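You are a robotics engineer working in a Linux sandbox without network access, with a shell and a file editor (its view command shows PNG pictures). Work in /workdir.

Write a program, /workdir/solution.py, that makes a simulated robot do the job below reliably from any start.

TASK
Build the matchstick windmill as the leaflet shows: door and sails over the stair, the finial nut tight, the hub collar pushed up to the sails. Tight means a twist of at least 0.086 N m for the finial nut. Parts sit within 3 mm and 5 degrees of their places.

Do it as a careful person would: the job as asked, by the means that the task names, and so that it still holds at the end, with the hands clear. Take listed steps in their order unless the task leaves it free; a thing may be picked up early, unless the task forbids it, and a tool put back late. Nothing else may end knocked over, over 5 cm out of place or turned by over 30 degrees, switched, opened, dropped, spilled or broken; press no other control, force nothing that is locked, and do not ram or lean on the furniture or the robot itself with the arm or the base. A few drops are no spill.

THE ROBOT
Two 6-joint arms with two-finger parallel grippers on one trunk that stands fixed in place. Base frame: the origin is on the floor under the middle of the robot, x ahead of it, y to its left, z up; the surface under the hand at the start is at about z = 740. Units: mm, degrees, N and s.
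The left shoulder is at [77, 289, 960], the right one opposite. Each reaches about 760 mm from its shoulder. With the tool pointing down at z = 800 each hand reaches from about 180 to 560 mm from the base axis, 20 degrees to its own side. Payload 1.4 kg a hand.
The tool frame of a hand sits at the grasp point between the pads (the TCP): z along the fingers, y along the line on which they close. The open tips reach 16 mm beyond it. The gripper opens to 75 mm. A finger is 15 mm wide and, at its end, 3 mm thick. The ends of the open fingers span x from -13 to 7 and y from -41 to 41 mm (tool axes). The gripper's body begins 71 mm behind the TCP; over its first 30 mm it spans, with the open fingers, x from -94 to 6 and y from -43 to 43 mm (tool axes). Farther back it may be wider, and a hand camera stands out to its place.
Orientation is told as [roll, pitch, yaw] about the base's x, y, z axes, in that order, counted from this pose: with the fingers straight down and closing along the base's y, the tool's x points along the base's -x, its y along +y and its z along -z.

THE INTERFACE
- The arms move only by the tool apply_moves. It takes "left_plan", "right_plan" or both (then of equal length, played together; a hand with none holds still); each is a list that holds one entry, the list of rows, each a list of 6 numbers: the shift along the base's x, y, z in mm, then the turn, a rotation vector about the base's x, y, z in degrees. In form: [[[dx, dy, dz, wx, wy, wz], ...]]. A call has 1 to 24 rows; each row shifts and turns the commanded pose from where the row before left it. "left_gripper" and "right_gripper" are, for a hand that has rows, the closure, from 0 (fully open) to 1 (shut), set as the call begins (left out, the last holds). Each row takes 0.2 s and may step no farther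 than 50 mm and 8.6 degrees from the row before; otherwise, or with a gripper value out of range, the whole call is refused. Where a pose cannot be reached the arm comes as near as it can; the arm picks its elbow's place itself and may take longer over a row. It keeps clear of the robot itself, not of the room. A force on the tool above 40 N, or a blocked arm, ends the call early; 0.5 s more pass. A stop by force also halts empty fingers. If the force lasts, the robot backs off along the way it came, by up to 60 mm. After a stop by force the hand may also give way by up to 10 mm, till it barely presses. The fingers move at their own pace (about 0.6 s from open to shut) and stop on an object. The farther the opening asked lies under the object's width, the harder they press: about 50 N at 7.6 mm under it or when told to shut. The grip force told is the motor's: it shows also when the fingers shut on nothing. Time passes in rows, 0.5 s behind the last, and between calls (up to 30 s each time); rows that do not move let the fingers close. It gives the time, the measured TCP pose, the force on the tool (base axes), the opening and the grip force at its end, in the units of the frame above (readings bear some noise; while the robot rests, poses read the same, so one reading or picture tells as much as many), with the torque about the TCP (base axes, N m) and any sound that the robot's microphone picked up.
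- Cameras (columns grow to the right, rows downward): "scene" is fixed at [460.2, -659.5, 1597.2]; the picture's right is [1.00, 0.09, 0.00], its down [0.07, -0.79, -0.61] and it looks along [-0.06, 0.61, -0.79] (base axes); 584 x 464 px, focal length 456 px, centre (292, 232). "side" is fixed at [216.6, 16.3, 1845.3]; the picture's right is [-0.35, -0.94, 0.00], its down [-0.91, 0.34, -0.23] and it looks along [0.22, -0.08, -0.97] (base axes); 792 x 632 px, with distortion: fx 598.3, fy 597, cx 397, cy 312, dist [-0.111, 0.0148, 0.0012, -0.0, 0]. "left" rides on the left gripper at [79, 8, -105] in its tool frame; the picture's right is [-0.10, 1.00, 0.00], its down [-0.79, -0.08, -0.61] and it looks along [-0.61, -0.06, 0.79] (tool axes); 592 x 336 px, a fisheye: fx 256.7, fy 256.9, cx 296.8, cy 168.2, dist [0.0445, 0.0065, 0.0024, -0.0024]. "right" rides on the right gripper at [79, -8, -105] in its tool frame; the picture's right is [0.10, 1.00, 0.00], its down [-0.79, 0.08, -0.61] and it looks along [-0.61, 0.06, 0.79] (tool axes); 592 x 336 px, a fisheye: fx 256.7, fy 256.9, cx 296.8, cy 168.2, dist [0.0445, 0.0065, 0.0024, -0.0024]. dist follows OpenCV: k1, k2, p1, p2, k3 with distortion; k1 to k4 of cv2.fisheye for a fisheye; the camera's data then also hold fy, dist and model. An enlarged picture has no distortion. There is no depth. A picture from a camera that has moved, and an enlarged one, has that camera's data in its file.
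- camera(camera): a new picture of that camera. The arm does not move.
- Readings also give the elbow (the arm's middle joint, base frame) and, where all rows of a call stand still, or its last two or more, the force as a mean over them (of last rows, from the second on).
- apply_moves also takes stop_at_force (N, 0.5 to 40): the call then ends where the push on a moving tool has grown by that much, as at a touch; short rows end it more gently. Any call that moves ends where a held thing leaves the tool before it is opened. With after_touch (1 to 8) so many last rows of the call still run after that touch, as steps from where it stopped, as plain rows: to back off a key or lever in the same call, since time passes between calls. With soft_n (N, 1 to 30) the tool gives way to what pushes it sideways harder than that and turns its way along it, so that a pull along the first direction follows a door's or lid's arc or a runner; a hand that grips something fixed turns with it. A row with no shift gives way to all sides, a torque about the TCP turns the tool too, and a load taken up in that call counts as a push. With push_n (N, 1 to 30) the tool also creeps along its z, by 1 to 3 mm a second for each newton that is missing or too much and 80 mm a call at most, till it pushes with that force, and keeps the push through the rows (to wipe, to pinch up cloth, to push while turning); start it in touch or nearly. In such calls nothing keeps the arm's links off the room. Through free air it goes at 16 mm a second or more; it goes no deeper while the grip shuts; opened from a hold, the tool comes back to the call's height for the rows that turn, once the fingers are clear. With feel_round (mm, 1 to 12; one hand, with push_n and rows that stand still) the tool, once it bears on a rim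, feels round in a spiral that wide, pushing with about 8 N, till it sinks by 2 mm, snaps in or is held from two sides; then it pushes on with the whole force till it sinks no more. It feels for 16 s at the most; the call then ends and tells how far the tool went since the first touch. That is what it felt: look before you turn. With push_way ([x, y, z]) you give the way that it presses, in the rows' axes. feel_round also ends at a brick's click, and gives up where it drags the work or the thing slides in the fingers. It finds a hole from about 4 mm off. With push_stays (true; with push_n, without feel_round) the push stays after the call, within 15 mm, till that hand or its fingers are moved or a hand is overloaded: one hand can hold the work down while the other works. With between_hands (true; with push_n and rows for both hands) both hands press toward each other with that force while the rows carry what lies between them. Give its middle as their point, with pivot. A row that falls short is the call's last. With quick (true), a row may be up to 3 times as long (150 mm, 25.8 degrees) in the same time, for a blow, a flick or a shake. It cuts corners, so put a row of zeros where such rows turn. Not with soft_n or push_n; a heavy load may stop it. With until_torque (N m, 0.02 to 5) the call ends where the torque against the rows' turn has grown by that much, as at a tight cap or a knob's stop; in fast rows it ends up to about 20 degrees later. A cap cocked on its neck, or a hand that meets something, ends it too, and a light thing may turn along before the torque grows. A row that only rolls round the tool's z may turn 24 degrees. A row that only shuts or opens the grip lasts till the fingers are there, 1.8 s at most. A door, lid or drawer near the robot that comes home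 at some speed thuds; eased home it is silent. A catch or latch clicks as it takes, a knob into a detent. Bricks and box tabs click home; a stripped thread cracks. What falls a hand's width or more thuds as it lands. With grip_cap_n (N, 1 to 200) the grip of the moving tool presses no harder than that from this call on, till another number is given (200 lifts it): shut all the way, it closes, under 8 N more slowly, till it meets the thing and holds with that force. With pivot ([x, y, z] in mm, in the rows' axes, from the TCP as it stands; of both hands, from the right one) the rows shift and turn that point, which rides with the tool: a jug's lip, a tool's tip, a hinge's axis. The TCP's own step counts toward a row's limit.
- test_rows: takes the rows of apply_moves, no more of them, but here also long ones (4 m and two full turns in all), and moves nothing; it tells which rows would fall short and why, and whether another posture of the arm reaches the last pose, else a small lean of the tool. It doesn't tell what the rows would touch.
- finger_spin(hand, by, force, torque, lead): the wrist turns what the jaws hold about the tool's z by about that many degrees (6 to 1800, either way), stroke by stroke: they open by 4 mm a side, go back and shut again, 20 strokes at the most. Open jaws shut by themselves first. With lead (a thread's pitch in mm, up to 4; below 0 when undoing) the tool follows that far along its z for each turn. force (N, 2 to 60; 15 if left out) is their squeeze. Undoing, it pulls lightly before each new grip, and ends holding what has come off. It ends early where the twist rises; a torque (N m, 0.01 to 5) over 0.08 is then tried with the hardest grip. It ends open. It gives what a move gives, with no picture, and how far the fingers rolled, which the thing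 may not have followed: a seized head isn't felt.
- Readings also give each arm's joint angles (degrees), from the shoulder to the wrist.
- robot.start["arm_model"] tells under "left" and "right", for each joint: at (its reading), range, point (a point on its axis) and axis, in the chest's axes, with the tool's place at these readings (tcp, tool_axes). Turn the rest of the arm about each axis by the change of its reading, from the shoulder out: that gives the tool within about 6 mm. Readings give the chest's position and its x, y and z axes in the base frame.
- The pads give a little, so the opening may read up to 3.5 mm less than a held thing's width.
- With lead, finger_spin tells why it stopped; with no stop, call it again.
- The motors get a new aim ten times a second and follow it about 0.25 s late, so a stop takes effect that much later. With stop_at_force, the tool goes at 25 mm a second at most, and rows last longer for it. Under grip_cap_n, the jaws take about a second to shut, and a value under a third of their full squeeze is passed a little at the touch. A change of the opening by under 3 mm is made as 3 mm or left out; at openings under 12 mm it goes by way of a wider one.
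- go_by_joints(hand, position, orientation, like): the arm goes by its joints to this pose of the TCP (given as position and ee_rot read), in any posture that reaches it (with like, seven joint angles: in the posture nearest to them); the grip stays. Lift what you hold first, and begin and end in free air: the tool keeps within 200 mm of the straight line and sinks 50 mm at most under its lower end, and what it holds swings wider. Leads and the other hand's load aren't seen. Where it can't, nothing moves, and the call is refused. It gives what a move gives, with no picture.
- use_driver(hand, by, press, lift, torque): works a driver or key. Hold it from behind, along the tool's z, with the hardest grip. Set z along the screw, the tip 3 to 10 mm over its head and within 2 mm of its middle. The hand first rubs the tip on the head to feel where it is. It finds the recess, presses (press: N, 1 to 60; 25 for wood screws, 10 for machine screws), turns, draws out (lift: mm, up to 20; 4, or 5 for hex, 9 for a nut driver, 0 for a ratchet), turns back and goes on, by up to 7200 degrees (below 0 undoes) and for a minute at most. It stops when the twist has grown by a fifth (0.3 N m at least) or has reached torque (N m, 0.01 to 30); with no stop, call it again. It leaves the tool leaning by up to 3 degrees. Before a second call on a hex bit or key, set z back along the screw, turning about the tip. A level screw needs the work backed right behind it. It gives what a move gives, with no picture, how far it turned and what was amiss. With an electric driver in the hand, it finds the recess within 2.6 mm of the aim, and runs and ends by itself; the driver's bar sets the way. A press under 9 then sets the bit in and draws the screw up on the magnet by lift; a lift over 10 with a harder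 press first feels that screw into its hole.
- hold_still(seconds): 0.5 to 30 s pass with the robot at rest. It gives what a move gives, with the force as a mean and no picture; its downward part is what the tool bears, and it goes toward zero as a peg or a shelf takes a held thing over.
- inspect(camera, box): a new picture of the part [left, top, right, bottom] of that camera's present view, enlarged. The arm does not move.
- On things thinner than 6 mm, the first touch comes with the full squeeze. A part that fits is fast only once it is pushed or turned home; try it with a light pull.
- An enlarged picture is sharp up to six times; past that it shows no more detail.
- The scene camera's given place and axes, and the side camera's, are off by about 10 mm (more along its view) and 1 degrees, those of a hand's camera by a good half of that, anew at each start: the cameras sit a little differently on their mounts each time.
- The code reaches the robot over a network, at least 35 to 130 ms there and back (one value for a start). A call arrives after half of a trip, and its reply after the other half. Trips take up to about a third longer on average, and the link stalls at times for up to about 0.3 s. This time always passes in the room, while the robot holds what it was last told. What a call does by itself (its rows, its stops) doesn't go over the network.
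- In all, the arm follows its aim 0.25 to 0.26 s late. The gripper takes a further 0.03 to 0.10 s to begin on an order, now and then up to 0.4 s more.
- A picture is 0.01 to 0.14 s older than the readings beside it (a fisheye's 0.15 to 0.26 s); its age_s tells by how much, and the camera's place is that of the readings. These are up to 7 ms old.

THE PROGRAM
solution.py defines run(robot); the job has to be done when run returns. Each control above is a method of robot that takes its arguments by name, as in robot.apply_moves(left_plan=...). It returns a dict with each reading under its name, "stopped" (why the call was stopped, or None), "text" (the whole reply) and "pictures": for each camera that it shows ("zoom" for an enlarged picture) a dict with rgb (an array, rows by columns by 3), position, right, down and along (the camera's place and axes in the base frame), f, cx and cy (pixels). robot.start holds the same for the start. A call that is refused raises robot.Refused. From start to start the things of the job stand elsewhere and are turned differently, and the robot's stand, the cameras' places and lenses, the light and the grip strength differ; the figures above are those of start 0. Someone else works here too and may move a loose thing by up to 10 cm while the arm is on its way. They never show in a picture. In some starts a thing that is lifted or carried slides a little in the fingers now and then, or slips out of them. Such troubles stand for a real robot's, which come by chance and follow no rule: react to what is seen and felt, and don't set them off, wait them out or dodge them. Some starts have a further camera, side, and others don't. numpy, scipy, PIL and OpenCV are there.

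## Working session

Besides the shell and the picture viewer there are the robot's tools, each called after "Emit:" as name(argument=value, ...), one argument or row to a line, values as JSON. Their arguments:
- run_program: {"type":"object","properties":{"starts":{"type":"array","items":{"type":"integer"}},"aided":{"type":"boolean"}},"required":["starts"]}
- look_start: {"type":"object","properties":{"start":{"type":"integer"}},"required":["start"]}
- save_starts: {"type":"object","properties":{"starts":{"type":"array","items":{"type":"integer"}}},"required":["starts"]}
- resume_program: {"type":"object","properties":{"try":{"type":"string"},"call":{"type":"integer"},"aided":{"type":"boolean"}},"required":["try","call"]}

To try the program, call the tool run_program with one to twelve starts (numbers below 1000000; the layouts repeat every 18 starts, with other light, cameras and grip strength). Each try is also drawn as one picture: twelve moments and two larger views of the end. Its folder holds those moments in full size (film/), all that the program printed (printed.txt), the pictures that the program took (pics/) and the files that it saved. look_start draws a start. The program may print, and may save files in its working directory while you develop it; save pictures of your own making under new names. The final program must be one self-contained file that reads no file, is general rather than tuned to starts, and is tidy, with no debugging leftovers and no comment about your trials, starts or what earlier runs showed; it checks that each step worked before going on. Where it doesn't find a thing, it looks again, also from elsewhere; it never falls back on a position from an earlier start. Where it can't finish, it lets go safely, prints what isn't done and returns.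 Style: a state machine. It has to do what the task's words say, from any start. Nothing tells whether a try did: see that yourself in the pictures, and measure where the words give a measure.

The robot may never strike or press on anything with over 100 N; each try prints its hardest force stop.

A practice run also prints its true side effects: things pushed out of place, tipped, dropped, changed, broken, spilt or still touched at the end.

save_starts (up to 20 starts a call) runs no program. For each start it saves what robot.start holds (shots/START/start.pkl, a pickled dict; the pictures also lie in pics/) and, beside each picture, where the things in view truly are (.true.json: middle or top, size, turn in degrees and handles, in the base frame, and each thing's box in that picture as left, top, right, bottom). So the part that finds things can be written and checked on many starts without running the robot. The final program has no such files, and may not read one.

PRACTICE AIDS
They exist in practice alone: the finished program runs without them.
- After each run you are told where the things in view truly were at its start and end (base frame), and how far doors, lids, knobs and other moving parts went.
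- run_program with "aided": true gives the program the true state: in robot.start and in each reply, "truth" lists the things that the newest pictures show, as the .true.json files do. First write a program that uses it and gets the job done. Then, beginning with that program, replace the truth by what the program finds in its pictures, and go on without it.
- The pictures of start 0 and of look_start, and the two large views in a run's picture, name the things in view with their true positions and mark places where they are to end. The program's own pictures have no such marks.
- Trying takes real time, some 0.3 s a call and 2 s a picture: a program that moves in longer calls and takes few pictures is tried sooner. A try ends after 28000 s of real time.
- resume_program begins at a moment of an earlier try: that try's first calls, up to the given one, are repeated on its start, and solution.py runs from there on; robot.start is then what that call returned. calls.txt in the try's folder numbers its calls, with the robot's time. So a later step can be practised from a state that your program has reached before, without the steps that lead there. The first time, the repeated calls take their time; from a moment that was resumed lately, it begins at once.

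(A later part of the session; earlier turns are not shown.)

Emit:
run_program(
  starts=[18,19,22,23,24,27],
)

```text
start 18: the program ran to its end; ended at 2008 s after 1190 calls; force stops 0; side effects: mill hub is still touched; picture: runs/040_start18/film.png
truly, at the start (base frame, mm): door tier middle [522.0, 294.0, 772.0], turned -36.0 degrees; wide tier middle [306.0, 31.0, 768.0], turned -115.0 degrees; mill gallery middle [343.0, 188.0, 766.0], turned 92.0 degrees; medium tier middle [562.0, 138.0, 772.0], turned -32.0 degrees; narrow tier middle [513.0, 434.0, 772.0], turned -128.0 degrees; door stair middle [599.0, 263.0, 758.0], turned -99.0 degrees; mill head middle [529.0, -172.0, 781.0], turned -40.0 degrees; mill roof middle [594.0, -401.0, 759.0], turned 0.0 degrees; tail vane middle [543.0, -335.0, 778.0], turned -90.0 degrees; wind shaft middle [400.0, -110.0, 760.0], turned -90.0 degrees; sail arm middle [493.0, -302.0, 764.0], turned -94.0 degrees; sail arm middle [374.0, -245.0, 818.0], turned 178.0 degrees; hub collar middle [374.0, -340.0, 763.0], turned -90.0 degrees; finial nut middle [557.0, -95.0, 761.0], turned -7.0 degrees; rubbing cork middle [319.0, -532.0, 771.0], turned -90.0 degrees; mill ground middle [489.0, 30.0, 763.0], turned -90.0 degrees
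truly, at the end (base frame, mm): door tier middle [501.0, 30.0, 787.0], turned -90.0 degrees; wide tier middle [504.0, 30.0, 817.0], turned -91.0 degrees; mill gallery middle [507.0, 30.0, 841.0], turned 89.0 degrees; medium tier middle [510.0, 30.0, 865.0], turned -1.0 degrees; narrow tier middle [513.0, 30.0, 894.0], turned -91.0 degrees; door stair middle [452.0, 30.0, 770.0], turned -90.0 degrees; mill head middle [522.0, 31.0, 935.0], turned -91.0 degrees; mill roof middle [514.0, 31.0, 943.0], turned 91.0 degrees; tail vane middle [556.0, 30.0, 946.0], turned -91.0 degrees; wind shaft middle [471.0, 31.0, 919.0], turned -91.0 degrees; sail arm middle [465.0, 31.0, 919.0], turned 91.0 degrees; sail arm middle [457.0, 32.0, 918.0], turned -6.0 degrees; hub collar middle [433.0, 34.0, 916.0], turned -93.0 degrees; finial nut middle [514.0, 31.0, 967.0], turned -137.0 degrees; mill ground middle [489.0, 30.0, 763.0], turned -90.0 degrees; windmill kit board middle [474.0, 30.0, 759.0], turned -90.0 degrees
setback: the tail vane does not go on
setback: the tail vane does not go on
setback: the wind shaft is not seen on its seat
setback: the red sail is not seen in the hand
setback: the red sail and its seat are not seen well
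setback: the red sail and its seat are not seen well
setback: the blue sail and its seat are not seen well
setback: the blue sail is not seen on its seat
setback: the hub collar and its seat are not seen well
stopped at recover hub collar
calls 1190 2952s

start 19: the program ran to its end; ended at 1319 s after 712 calls; force stops 0; side effects: none; picture: runs/040_start19/film.png
truly, at the start (base frame, mm): door tier middle [329.0, 268.0, 772.0], turned -16.0 degrees; wide tier middle [306.0, 130.0, 768.0], turned -59.0 degrees; mill gallery middle [566.0, 171.0, 766.0], turned -178.0 degrees; medium tier middle [455.0, 230.0, 772.0], turned 174.0 degrees; narrow tier middle [514.0, 413.0, 772.0], turned -40.0 degrees; door stair middle [347.0, 380.0, 758.0], turned 103.0 degrees; mill head middle [306.0, -56.0, 778.0], turned 100.0 degrees; mill roof middle [363.0, -163.0, 763.0], turned -71.0 degrees; tail vane middle [543.0, -335.0, 778.0], turned -90.0 degrees; wind shaft middle [400.0, -110.0, 760.0], turned -90.0 degrees; sail arm middle [539.0, -220.0, 764.0], turned -11.0 degrees; sail arm middle [374.0, -245.0, 818.0], turned -6.0 degrees; hub collar middle [374.0, -340.0, 763.0], turned -90.0 degrees; finial nut middle [467.0, -102.0, 761.0], turned 18.0 degrees; windmill kit board middle [474.0, 30.0, 759.0], turned -90.0 degrees; mill ground middle [489.0, 30.0, 763.0], turned -90.0 degrees
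truly, at the end (base frame, mm): door tier middle [499.0, 30.0, 784.0], turned -91.0 degrees; wide tier middle [499.0, 30.0, 814.0], turned 2.0 degrees; mill gallery middle [499.0, 30.0, 838.0], turned -177.0 degrees; medium tier middle [499.0, 31.0, 862.0], turned -177.0 degrees; narrow tier middle [500.0, 31.0, 892.0], turned 2.0 degrees; door stair middle [451.0, 31.0, 770.0], turned -91.0 degrees; mill head middle [507.0, 31.0, 931.0], turned -89.0 degrees; mill roof middle [500.0, 31.0, 939.0], turned 3.0 degrees; tail vane middle [575.0, 32.0, 768.0], turned -91.0 degrees; wind shaft middle [400.0, -110.0, 760.0], turned -90.0 degrees; sail arm middle [539.0, -220.0, 764.0], turned -11.0 degrees; sail arm middle [374.0, -245.0, 818.0], turned 175.0 degrees; hub collar middle [374.0, -340.0, 763.0], turned -90.0 degrees; finial nut middle [500.0, 31.0, 962.0], turned -132.0 degrees; mill ground middle [489.0, 30.0, 763.0], turned -90.0 degrees; windmill kit board middle [474.0, 30.0, 759.0], turned -90.0 degrees
setback: the tail vane is not seen on its seat
setback: no hand can take the tail vane to its place
setback: no hand can take the tail vane to its place
setback: no hand can take the tail vane to its place
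setback: no hand can take the tail vane to its place
setback: no hand can take the tail vane to its place
setback: no hand can take the tail vane to its place
setback: no hand can take the tail vane to its place
setback: no hand can take the tail vane to its place
stopped at recover tail vane
calls 712 1813s

start 22: the program ran to its end; ended at 317 s after 186 calls; force stops 0; side effects: mill tier is still touched; picture: runs/040_start22/film.png
truly, at the start (base frame, mm): door tier middle [398.0, 253.0, 772.0], turned -82.0 degrees; wide tier middle [204.0, -27.0, 768.0], turned 61.0 degrees; mill gallery middle [457.0, 386.0, 766.0], turned 72.0 degrees; medium tier middle [225.0, 117.0, 772.0], turned -127.0 degrees; narrow tier middle [503.0, 286.0, 772.0], turned 111.0 degrees; door stair middle [268.0, 225.0, 758.0], turned -65.0 degrees; mill head middle [421.0, -105.0, 781.0], turned -101.0 degrees; mill roof middle [421.0, -183.0, 763.0], turned 111.0 degrees; tail vane middle [443.0, -335.0, 778.0], turned -90.0 degrees; wind shaft middle [300.0, -110.0, 760.0], turned -90.0 degrees; sail arm middle [297.0, -210.0, 764.0], turned 178.0 degrees; sail arm middle [274.0, -245.0, 818.0], turned 175.0 degrees; hub collar middle [274.0, -340.0, 763.0], turned -90.0 degrees; finial nut middle [514.0, -278.0, 761.0], turned 106.0 degrees; mill ground middle [389.0, 30.0, 763.0], turned -90.0 degrees; windmill kit board middle [374.0, 30.0, 759.0], turned -90.0 degrees
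truly, at the end (base frame, mm): door tier middle [398.0, 31.0, 784.0], turned -90.0 degrees; wide tier middle [399.0, 29.0, 837.0], turned -90.0 degrees; mill gallery middle [457.0, 386.0, 766.0], turned 72.0 degrees; medium tier middle [225.0, 117.0, 772.0], turned -127.0 degrees; narrow tier middle [503.0, 286.0, 772.0], turned 111.0 degrees; door stair middle [350.0, 30.0, 770.0], turned -90.0 degrees; mill head middle [421.0, -105.0, 781.0], turned -101.0 degrees; mill roof middle [421.0, -183.0, 763.0], turned 111.0 degrees; tail vane middle [443.0, -335.0, 778.0], turned -90.0 degrees; wind shaft middle [300.0, -110.0, 760.0], turned -90.0 degrees; sail arm middle [297.0, -210.0, 764.0], turned 178.0 degrees; sail arm middle [274.0, -245.0, 818.0], turned 168.0 degrees; hub collar middle [274.0, -340.0, 763.0], turned -90.0 degrees; finial nut middle [511.0, -276.0, 760.0], turned 159.0 degrees; mill ground middle [389.0, 30.0, 763.0], turned -90.0 degrees; windmill kit board middle [374.0, 30.0, 759.0], turned -90.0 degrees
setback: the right arm fell short
setback: the wide tier is not where it was
setback: the wide tier is not where it was
setback: it found no way there; nothing moved
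setback: it found no way there; nothing moved
setback: it found no way there; nothing moved
setback: it found no way there; nothing moved
setback: it found no way there; nothing moved
setback: it found no way there; nothing moved
stopped at recover wide tier
calls 180 329s

start 23: the program ran to its end; ended at 1668 s after 933 calls; force stops 0; side effects: mill finial is still touched; mill vane is still touched; picture: runs/040_start23/film.png
truly, at the start (base frame, mm): door tier middle [308.0, 73.0, 769.0], turned -11.0 degrees; wide tier middle [335.0, 470.0, 772.0], turned 19.0 degrees; mill gallery middle [581.0, 393.0, 766.0], turned 143.0 degrees; medium tier middle [531.0, 220.0, 772.0], turned 44.0 degrees; narrow tier middle [325.0, 163.0, 772.0], turned 21.0 degrees; door stair middle [342.0, 262.0, 758.0], turned 56.0 degrees; mill head middle [605.0, -39.0, 781.0], turned -167.0 degrees; mill roof middle [591.0, -336.0, 763.0], turned -143.0 degrees; tail vane middle [543.0, -285.0, 778.0], turned -90.0 degrees; wind shaft middle [400.0, -60.0, 760.0], turned -90.0 degrees; sail arm middle [453.0, -151.0, 764.0], turned -170.0 degrees; sail arm middle [374.0, -195.0, 818.0], turned 7.0 degrees; hub collar middle [374.0, -290.0, 763.0], turned -90.0 degrees; finial nut middle [326.0, -155.0, 760.0], turned 19.0 degrees; windmill kit board middle [474.0, 80.0, 759.0], turned -90.0 degrees; mill ground middle [489.0, 80.0, 763.0], turned -90.0 degrees
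truly, at the end (base frame, mm): door tier middle [499.0, 80.0, 784.0], turned -90.0 degrees; wide tier middle [368.0, 232.0, 778.0], turned -22.0 degrees; mill gallery middle [379.0, 148.0, 769.0], turned 10.0 degrees; medium tier middle [363.0, 107.0, 775.0], turned 140.0 degrees; narrow tier middle [295.0, 141.0, 760.0], turned -2.0 degrees; door stair middle [451.0, 79.0, 770.0], turned -90.0 degrees; mill head middle [503.0, 79.0, 944.0], turned -87.0 degrees; mill roof middle [496.0, 78.0, 953.0], turned -175.0 degrees; tail vane middle [538.0, 80.0, 955.0], turned -89.0 degrees; wind shaft middle [400.0, -60.0, 760.0], turned -90.0 degrees; sail arm middle [453.0, -151.0, 764.0], turned -170.0 degrees; sail arm middle [374.0, -195.0, 818.0], turned -2.0 degrees; hub collar middle [374.0, -290.0, 763.0], turned -90.0 degrees; finial nut middle [497.0, 78.0, 976.0], turned -69.0 degrees; mill ground middle [489.0, 80.0, 763.0], turned -90.0 degrees; windmill kit board middle [474.0, 80.0, 759.0], turned -90.0 degrees
setback: the right arm was stopped: stopped in row 6 (right hand): the held thing left the tool; the commanded pose is now the measured one
setback: the tail vane does not go on
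setback: the tail vane does not go on
setback: the tail vane does not go home
setback: the tail vane is not seen in the hand
setback: the tail vane and its seat are not seen well
setback: the tail vane and its seat are not seen well
setback: the tail vane is not seen in the hand
setback: the tail vane and its seat are not seen well
stopped at recover tail vane
calls 933 2422s

start 24: the program ran to its end; ended at 128 s after 73 calls; force stops 0; side effects: none; picture: runs/040_start24/film.png
truly, at the start (base frame, mm): door tier middle [292.0, 323.0, 772.0], turned -134.0 degrees; wide tier middle [515.0, 478.0, 772.0], turned 164.0 degrees; mill gallery middle [458.0, 606.0, 765.0], turned 0.0 degrees; medium tier middle [295.0, 101.0, 772.0], turned 59.0 degrees; narrow tier middle [447.0, 315.0, 772.0], turned -12.0 degrees; door stair middle [257.0, 228.0, 752.0], turned -154.0 degrees; mill head middle [467.0, 17.0, 781.0], turned 175.0 degrees; mill roof middle [589.0, -182.0, 759.0], turned -66.0 degrees; tail vane middle [493.0, -185.0, 778.0], turned -90.0 degrees; wind shaft middle [350.0, 40.0, 760.0], turned -90.0 degrees; sail arm middle [545.0, 31.0, 764.0], turned -98.0 degrees; sail arm middle [324.0, -95.0, 818.0], turned -3.0 degrees; hub collar middle [324.0, -190.0, 763.0], turned -90.0 degrees; finial nut middle [387.0, 9.0, 761.0], turned 14.0 degrees; rubbing cork middle [269.0, -382.0, 771.0], turned -90.0 degrees; burnisher middle [339.0, -382.0, 779.0], turned -90.0 degrees
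truly, at the end (base frame, mm): door tier middle [292.0, 323.0, 772.0], turned -134.0 degrees; wide tier middle [515.0, 478.0, 772.0], turned 164.0 degrees; mill gallery middle [458.0, 606.0, 765.0], turned 0.0 degrees; medium tier middle [295.0, 101.0, 772.0], turned 59.0 degrees; narrow tier middle [447.0, 315.0, 772.0], turned -12.0 degrees; door stair middle [257.0, 228.0, 752.0], turned -154.0 degrees; mill head middle [467.0, 17.0, 781.0], turned 175.0 degrees; mill roof middle [589.0, -182.0, 759.0], turned -66.0 degrees; tail vane middle [493.0, -185.0, 778.0], turned -90.0 degrees; wind shaft middle [350.0, 40.0, 760.0], turned -90.0 degrees; sail arm middle [545.0, 31.0, 764.0], turned -98.0 degrees; sail arm middle [324.0, -95.0, 818.0], turned -3.0 degrees; hub collar middle [324.0, -190.0, 763.0], turned -90.0 degrees; finial nut middle [387.0, 9.0, 761.0], turned 14.0 degrees; rubbing cork middle [269.0, -382.0, 771.0], turned -90.0 degrees; burnisher middle [339.0, -382.0, 779.0], turned -90.0 degrees
setback: no hand can take the stair to its place
setback: no hand can take the stair to its place
setback: no hand can take the stair to its place
setback: no hand can take the stair to its place
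setback: no hand can take the stair to its place
setback: no hand can take the stair to its place
setback: no hand can take the stair to its place
setback: no hand can take the stair to its place
setback: no hand can take the stair to its place
stopped at recover stair
calls 73 156s

start 27: the program ran to its end; ended at 1361 s after 713 calls; force stops 0; side effects: none; picture: runs/040_start27/film.png
truly, at the start (base frame, mm): door tier middle [572.0, 264.0, 772.0], turned -95.0 degrees; wide tier middle [349.0, 492.0, 772.0], turned 97.0 degrees; mill gallery middle [572.0, 448.0, 766.0], turned -14.0 degrees; medium tier middle [442.0, 549.0, 772.0], turned -89.0 degrees; narrow tier middle [368.0, 343.0, 772.0], turned 170.0 degrees; door stair middle [494.0, 430.0, 758.0], turned 172.0 degrees; mill head middle [613.0, -209.0, 781.0], turned -179.0 degrees; mill roof middle [467.0, -81.0, 763.0], turned 69.0 degrees; tail vane middle [543.0, -235.0, 778.0], turned -90.0 degrees; wind shaft middle [400.0, -10.0, 760.0], turned -90.0 degrees; sail arm middle [398.0, 19.0, 764.0], turned 176.0 degrees; sail arm middle [374.0, -145.0, 818.0], turned -174.0 degrees; hub collar middle [374.0, -240.0, 763.0], turned -90.0 degrees; finial nut middle [595.0, 95.0, 761.0], turned -141.0 degrees; mill ground middle [489.0, 130.0, 763.0], turned -90.0 degrees; windmill kit board middle [474.0, 130.0, 759.0], turned -90.0 degrees
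truly, at the end (base frame, mm): door tier middle [499.0, 130.0, 784.0], turned -89.0 degrees; wide tier middle [499.0, 130.0, 814.0], turned 92.0 degrees; mill gallery middle [499.0, 130.0, 838.0], turned -88.0 degrees; medium tier middle [499.0, 130.0, 862.0], turned -90.0 degrees; narrow tier middle [499.0, 129.0, 892.0], turned 180.0 degrees; door stair middle [451.0, 130.0, 770.0], turned -91.0 degrees; mill head middle [506.0, 130.0, 931.0], turned -89.0 degrees; mill roof middle [499.0, 129.0, 939.0], turned 92.0 degrees; tail vane middle [541.0, 130.0, 941.0], turned -89.0 degrees; wind shaft middle [419.0, -2.0, 760.0], turned -103.0 degrees; sail arm middle [398.0, 19.0, 764.0], turned 176.0 degrees; sail arm middle [374.0, -145.0, 818.0], turned 174.0 degrees; hub collar middle [374.0, -240.0, 763.0], turned -90.0 degrees; finial nut middle [499.0, 129.0, 962.0], turned 7.0 degrees; mill ground middle [489.0, 130.0, 763.0], turned -90.0 degrees; windmill kit board middle [474.0, 130.0, 759.0], turned -90.0 degrees
setback: the finial nut lies otherwise than was thought
setback: the fingers have not closed on the wind shaft as they should
setback: the wind shaft lies otherwise than was thought
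setback: no hand can take the wind shaft to its place
setback: no hand can take the wind shaft to its place
setback: no hand can take the wind shaft to its place
setback: no hand can take the wind shaft to its place
setback: no hand can take the wind shaft to its place
setback: no hand can take the wind shaft to its place
stopped at recover wind shaft
calls 713 1844s
```

```bash
cd /workdir; f=runs/040_start18/log.txt; n=$(grep -n '== tighten' $f | head -1 | cut -d: -f1); tail -n +$n $f | grep -v -E 'stroke |bymill' | cut -c1-175 | sed -n '1,12p;20,100p'
```

```text
358 == tighten finial nut 692s
358  strokes left 48.0 22.0 -82.0
367  joint own [-0.6 0.3 -0.2|-0.2 -0.1 -0.0] 0.77 par [-0.4 -0.0 -0.3|-0.0 0.5 -0.2] 0.82 cam 0.88/286
369  closed 17.3 17.8
374  closed 17.0 17.8
379  closed 16.3 17.8
384  joint own [0.5 -0.3 -1.0|0.0 -0.0 -0.0] 0.92 par [0.3 0.1 -0.3|0.1 -0.0 -3.3] 0.78 cam 0.87/284
384  nut 5.1 False
385  closed 17.3 17.8
390  closed 17.3 17.8
395  closed 17.3 17.8
400  joint own [0.5 -0.2 -0.8|0.0 -0.0 -0.0] 1.00 par [0.3 0.3 0.0|0.0 -0.1 -0.0] 0.83 cam 0.88/287
422  closed 17.3 17.8
427  closed 16.2 17.8
432  joint own [0.4 -0.3 -1.0|0.1 -0.1 -0.0] 1.00 par [0.2 -0.2 -0.0|-0.0 -0.0 -3.1] 0.82 cam 0.88/282
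432  nut 2.5 False
433  closed 17.1 17.8
438  closed 17.3 17.8
443  closed 17.3 17.8
448  joint own [0.2 -0.2 -0.7|0.1 -0.1 0.0] 0.93 par [-0.0 -0.0 -0.0|-0.2 0.0 0.6] 0.80 cam 0.89/280
448  nut 1.8 False
449  closed 17.4 17.8
454  closed 17.3 17.8
459  closed 16.3 17.8
464  joint own [0.2 -0.2 -0.9|0.1 -0.0 -0.0] 0.94 par [0.1 -0.2 -0.0|0.2 -0.1 -1.0] 0.82 cam 0.88/276
464  nut 0.9 False
465  closed 17.3 17.8
470  closed 17.4 17.8
475  closed 16.5 17.8
480  joint own [0.0 -0.2 -0.6|0.0 -0.0 -0.0] 0.93 par [-0.3 0.2 0.1|-0.1 0.1 8.7] 0.90 cam 0.90/282
480  nut 0.2 False
481  closed 16.3 17.8
482   <apply_moves> stopped in row 5 (left hand): the torque grew by the amount asked; the commanded pose is now the measured one
486  joint own [0.2 -0.1 -0.4|0.0 -0.0 -0.0] 0.80 par [0.0 -0.7 0.0|0.0 0.1 0.0] 0.93 cam 0.89/293
486  nut -0.2 True
487  closed 16.2 17.8
488   <apply_moves> stopped in row 8 (left hand): the torque grew by the amount asked; the commanded pose is now the measured one
492  closed 16.0 17.8
493   <apply_moves> stopped in row 9 (left hand): the torque grew by the amount asked; the commanded pose is now the measured one
497 == review finial nut 1439s
504  mill sta 0.3/0.8(0.9) doo 0.3/2.5(0.9) wid 0.3/5.2(0.9) gal 0.5/7.7(0.6) med 0.5/4.9(1.0) nar 0.7/5.5(1.0) hea 0.8/6.6(0.9) roo 1.5/4.6(0.9) fin 0.6/6.9(0.9) cam 0.83/701
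504  yaws [2.5 5.2 7.7 4.9 5.5 6.6]
504 == straighten finial nut 1451s
511  mill sta 0.8/0.5(0.6) doo 0.4/3.7(0.7) wid 0.6/5.3(1.0) gal 0.5/7.4(0.7) med 0.5/5.4(1.0) nar 0.7/6.0(1.0) hea 1.0/4.8(0.9) roo 0.8/7.5(0.9) fin 1.0/6.5(0.7) cam 0.92/123
513  closed 43.8 44
513  yaws [3.7 5.2 7.4 5.4 6.  4.8]
516  mill sta 1.1/0.7(0.7) doo 0.9/4.7(0.8) wid 0.6/4.8(1.0) gal 0.6/7.3(0.6) med 0.9/5.2(1.0) nar 1.1/5.1(1.0) hea 2.1/0.5(0.7) roo 1.3/2.4(1.0) fin 2.3/4.3(0.7) cam 0.93/93 
516  yaws [ 4.7  4.6  7.2  5.1  4.9 -0.2]
519  mill sta 1.4/0.8(0.7) doo 0.9/4.4(0.8) wid 0.3/4.3(1.0) gal 0.6/3.8(0.6) med 1.1/1.9(1.0) nar 1.9/2.4(1.0) hea 4.6/5.8(0.7) roo 3.5/4.2(1.0) fin 5.1/5.3(0.8) cam 0.88/113
519  yaws [ 4.4  4.   3.7  1.4 -1.2 -5.6]
522  mill sta 1.6/0.9(0.7) doo 0.7/1.0(0.8) wid 0.6/1.8(1.0) gal 1.4/1.5(0.6) med 2.3/4.3(0.9) nar 3.6/7.4(1.0) hea 6.9/9.7(0.8) roo 6.3/8.7(1.0) fin 8.1/5.7(0.8) cam 0.83/133
522  yaws [ 0.9 -0.2 -1.  -3.9 -6.7 -9.2]
525  mill sta 1.8/0.6(0.6) doo 0.8/0.6(0.8) wid 1.0/1.6(1.0) gal 0.5/0.5(0.6) med 0.6/2.3(1.0) nar 0.9/4.6(1.0) hea 4.1/6.8(0.8) roo 3.2/4.4(0.9) fin 5.6/6.3(0.8) cam 0.86/121
525  yaws [ 0.  -0.4 -0.4 -2.2 -4.4 -6.1]
528  mill sta 1.9/0.7(0.7) doo 0.6/0.7(0.8) wid 0.7/1.8(1.0) gal 0.5/0.6(0.6) med 0.7/0.3(1.0) nar 1.0/0.5(1.0) hea 2.2/4.0(0.8) roo 2.0/3.0(0.9) fin 4.4/2.7(0.8) cam 0.92/105
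528  yaws [ 0.3  0.4  0.6 -0.1 -0.3 -0.4]
532  mill sta 0.3/0.7(0.7) doo 0.7/1.1(0.8) wid 0.6/1.7(1.0) gal 0.3/0.4(0.7) med 0.4/0.4(1.0) nar 0.5/1.0(1.0) hea 0.7/2.0(0.8) roo 0.6/3.7(0.8) fin 1.0/2.9(0.8) cam 0.87/176
532 == review finial nut 1532s
539  mill sta 0.3/0.5(0.7) doo 0.5/0.3(0.9) wid 0.3/1.9(0.9) gal 0.4/0.5(0.7) med 0.4/0.2(1.0) nar 0.4/1.0(1.0) hea 0.8/0.8(0.9) roo 0.6/2.9(0.9) fin 0.7/2.6(0.8) cam 0.78/569
539  yaws [-0.   1.5  0.5  0.2  0.8  0.8]
539 == locate tail vane 1545s
542  holder 0.7 0.9
542  seen tail vane [  69.4 -365.3   26.3] up [-0.0, -0.0, 1.0] s0.73 c0.9 lead inf n1
545  holder 0.7 1.0
545  seen tail vane [  69.9 -364.8   26.3] up [-0.01, -0.01, 1.0] s0.70 c1.0 lead inf n2
545 == plan tail vane 1553s
545  plan R cost 8.3 w 5 open 21 21 lean 50 q [ 40.  43.  62.  32. 118.  30.]
545 == take tail vane 1553s
549  confirm [0.1 -0.3 0.4|-0.8 0.6 -0.1] s0.71 c0.5 cam 0.79/53
550  missed [-0.9 1.3 -0.2|-0.3 0.3 -0.2]
551  closed 4.8 5
554  load [-0.9 -0.1 -1.9|-0.3 -0.8 -1.0] s0.65 c1.5 n1 cam 0.83/65
554 == plan tail vane 1564s
554  plan R cost 6.0 w 5 open None 21 lean 50 q [ 40.  43.  62.  32. 116.  29.]
554 == present tail vane 1564s
560  load [-2.9 -0.4 0.2|-0.1 -0.5 0.3] s0.58 c2.0 n5 cam 0.00/0 0.73/60
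560 == plan tail vane 1589s
560  plan R cost 7.1 w 5 open None 21 lean 49 q [ 39.  44.  61.  33. 116.  29.]
560 == present tail vane 1589s
565  load [-0.0 -0.0 -0.2|0.2 -1.0 0.1] s0.70 c2.0 n1 cam 0.00/0 0.10/11
565 == join tail vane 1597s
568  joint own [0.3 -0.1 0.3|0.0 -0.2 -0.1] 0.68 par [-0.4 -0.1 -0.2|0.2 0.2 0.2] 0.86 cam 0.00/0 0.68/78
572  peck 0 14.2 13 [-1.1 -0.8  1.9]
575  joint own [-0.3 -0.2 -0.5|0.7 -0.2 -0.2] 0.71 par [-0.0 -0.2 0.0|0.1 -0.4 -0.2] 0.74 cam 0.00/0 0.73/93
587  peck 1 11.8 13 [ 0.6 -0.2  1.8]
589  joint own [0.4 -0.1 0.2|0.1 -0.1 -0.0] 0.65 par [-1.1 -0.4 0.0|0.1 -0.1 -0.9] 0.69 cam 0.00/0 0.38/50
592  joint own [-0.1 -0.1 -0.4|-0.3 -0.0 0.8] 0.61 par [-0.5 -0.5 0.0|0.3 0.2 -0.4] 0.82 cam 0.00/0 0.78/94
596  peck 2 13.1 13 [-1.3 -1.6  1.6]
599  joint own [-0.5 -0.1 -0.3|-0.1 -0.0 0.6] 0.66 par [0.2 -0.3 0.0|0.1 0.0 -0.3] 0.89 cam 0.00/0 0.75/92
606  peck 3 12.7 13 [1.2 1.2 2.3]
609  joint own [-0.4 -0.0 -0.3|-0.1 0.2 0.2] 0.72 par [0.1 -0.4 0.0|0.0 -0.0 -0.1] 0.84 cam 0.00/0 0.81/97
614  peck 4 12.6 13 [-0.4  0.8  0.5]
617  joint own [0.5 -0.2 0.5|-0.2 -0.2 0.4] 0.79 par [-0.4 -0.1 -0.1|-0.2 0.0 -0.0] 0.88 cam 0.00/0 0.72/88
```

```bash
cd /workdir; wc -l src/*.py; ls; ls runs | tail -12; df -h . | tail -1
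```

```text
   109 src/a_geometry.py
   176 src/b_arm.py
   137 src/c_shapes.py
   116 src/d_kit.py
   356 src/e_vision.py
    98 src/f_space.py
   217 src/g_hand.py
   383 src/h_scene.py
   235 src/i_parts.py
   211 src/j_plan.py
   374 src/k_find.py
   219 src/l_work.py
   176 src/m_screw.py
   213 src/n_job.py
  3020 total
build.py
dev
pics
runs
shots
solution.py
src
start0
tmp
039_start20
039_start21
039_start26
039_start28
039_start32
039_start35
040_start18
040_start19
040_start22
040_start23
040_start24
040_start27
/dev/vda        252G  7.4G   74G  10% /
```

```bash
cd /workdir; cat src/n_job.py
```

```text
from m_screw import *

# ----------------------------------------------------------------------------
# The job, as a state machine: each state does one step and gives the next state
# ----------------------------------------------------------------------------

SETBACKS_ALLOWED = 10   # for each part
NEAR_SEAT = 1.8         # how far a part that has been let go may be seen to fall short of its seat


class Job:
    def __init__(self, robot):
        self.scene = Scene(robot)
        self.parts = self.scene.parts = make_parts(self.scene.ground)
        self.finder = Finder(self.scene)
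        self.worker = Screwer(self.scene, self.finder)
        named = {part.name: part for part in self.parts}
        self.roof, self.nut = named["roof"], named["finial nut"]
        self.tower = self.parts[self.parts.index(named["door tier"]):self.parts.index(self.roof)]
        self.part, self.move, self.failed, self.shunned = None, None, None, collections.defaultdict(list)
        self.done, self.setbacks, self.twists = set(), collections.Counter(), 0

    def run(self, state=None):
        state = state or self.choose
        while state:
            note('state', self, state)  #dev
            try:
                state = state()
            except (Trouble, self.scene.robot.Refused) as trouble:
                print(f"setback: {trouble}")
                note('trouble', trouble)  #dev
                self.setbacks[self.part] += 1
                if state == self.give_up:
                    break
                self.failed = state
                state = self.recover if self.setbacks[self.part] <= SETBACKS_ALLOWED else self.give_up
        self.report()

    def choose(self):
        """Picks the first step that is not done."""
        if any(hand.load for hand in self.scene.hands):
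            return self.plan
        if "calibrate" not in self.done:
            return self.calibrate
        if "survey" not in self.done:
            return self.survey
        for self.part in self.parts:
            if not self.part.built:
                return self.locate
            if self.part is self.nut and "tighten" not in self.done:
                return self.tighten
            if self.part is self.nut and "straighten" not in self.done:
                return self.review
        return self.finish if "inspect" in self.done else self.inspect

    def calibrate(self):
        for hand in self.scene.hands:
            if len(hand.model.sightings) < 3:
                self.scene.calibrate(hand)
            self.scene.park(hand)
        self.done.add("calibrate")
        return self.choose

    def survey(self):
        for swing in (0, 40 * DEG):
            if any(part.pose is None and part.holder is None for part in self.parts):
                self.finder.survey(swing)
        self.scene.keep_out = [self.scene.surroundings]
        self.done.add("survey")
        return self.choose

    def locate(self):
        """Finds the next part: on its seat, if it may have got there, or else on the table."""
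        part = self.part
        if part.handled and (part.pose is None or part.is_at_seat(part.pose)):
            self.worker.face_seat(part)
            if self.worker.check_seat(part, self.scene.hands[0]) is None:
                part.forget()
            elif self.is_seated(part):
                part.built = True
                return self.choose
            elif part is not self.nut and part.miss(part.pose)[0] < part.gate - 1.5:
                return self.press_home
        if part.pose is None:
            self.finder.search(part)
        self.finder.examine(part)
        return self.plan

    def is_seated(self, part):
        return part.miss(part.pose)[0] < (part.gate - 1.5 if part is self.nut else NEAR_SEAT)

    def plan(self):
        planner = Planner(self.scene, self.part, self.shunned[self.part])
        self.move = planner.to_seat()
        note('plan', planner, self.move)  #dev
        if not self.move.hand.load:
            return self.take
        return self.present if self.move.final else self.set_down

    def take(self):
        self.worker.take(self.part, self.move)
        return self.plan

    def set_down(self):
        self.worker.set_down(self.move)
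        return self.plan

    def present(self):
        hand = self.move.hand
        meant = self.worker.present(self.move)
        mm, degrees = self.part.apart(meant, hand.load.pose)
        return self.join if mm < 3 and degrees < 8 else self.plan

    def join(self):
        hand = self.move.hand
        self.worker.enter(hand)
        if self.part is self.nut:
            with contextlib.suppress(NoWay):
                self.worker.start_thread(hand)
        else:
            self.worker.push_home(hand)
        return self.let_go

    def press_home(self):
        """Pushes a part on that has stayed short of its seat."""
        part = self.part
        motions = [part.goal(share * part.miss(part.pose)[0]) @ inv(part.pose) for share in (0.5, 0)]
        self.move = Planner(self.scene, part, self.shunned[part]).in_place(motions)
        self.worker.grip_on_seat(part, self.move)
        self.worker.push_home(self.move.hand)
        return self.let_go

    def let_go(self):
        part, hand = self.part, self.move.hand
        self.worker.let_go(hand, self.move.leave_opening)
        if self.worker.check_seat(part, hand) is None or not self.is_seated(part):
            raise Trouble(f"the {part.name} is not seen on its seat")
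        part.built = True
        return self.choose

    def tighten(self):
        self.worker.screw_down(self.nut)
        self.done.add("tighten")
        return self.choose

    def review(self):
        """Looks the mill over; notes the parts that have come off it, and whether the tower is twisted."""
        self.worker.face_mill()
        missing = self.worker.survey_mill(self.scene.hands)
        for part in reversed(missing):
            if not any(other.built and other.parent is part for other in self.parts):
                part.forget()
        if not self.nut.built:
            self.done -= {"tighten", "straighten"}
        if "tighten" in self.done and not missing and self.twists < 5 and self.worker.next_twist(self.tower, 1.5):
            return self.straighten
        self.done |= {"straighten"} if "tighten" in self.done else set()
        return self.choose

    def straighten(self):
        self.twists += 1
        self.worker.straighten(self.tower, self.roof)
        return self.review

    def inspect(self):
        """Looks the finished mill over, and checks once more that the collar is up to the sails."""
        if self.review() == self.straighten:
            return self.straighten
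        if all(part.built for part in self.parts):
            collar = self.parts[-1]
            self.worker.face_seat(collar)
            collar.built = self.worker.check_seat(collar, self.scene.hands[0]) is not None and self.is_seated(collar)
            if not collar.built:
                raise Trouble("the hub collar is not seen up against the sails")
            self.done.add("inspect")
        return self.choose

    def recover(self):
        """Gets the hands clear after a setback; if they keep coming, frees the hands and looks the mill over."""
        scene = self.scene
        if self.move:
            self.shunned[self.part].append((self.move.hand, self.move.grasp))
        for hand in sorted(scene.hands, key=lambda hand: hand.load is not None):
            self.worker.get_clear(hand)
        holder = next((hand for hand in scene.hands if hand.load), None)
        if holder:
            with contextlib.suppress(NoWay):
                scene.park(scene.other(holder))
        if self.setbacks[self.part] % 3 or not self.parts[0].built:
            return self.choose
        if holder:
            self.worker.set_down(Planner(scene, holder.load.part).to_mat())
        return self.review

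    def give_up(self):
        for hand in self.scene.hands:
            self.worker.get_clear(hand)
            if hand.load:
                self.worker.set_down(Planner(self.scene, hand.load.part).to_mat())
        return self.finish

    def finish(self):
        for hand in self.scene.hands:
            self.scene.park(hand)

    def report(self):
        undone = [f"the {part.name} is not on" for part in self.parts if not part.built]
        undone += ["the finial nut is not tight"] * ("tighten" not in self.done)
        print("not done: " + "; ".join(undone) if undone else "the windmill is built")


def run(robot):
    Job(robot).run()
```

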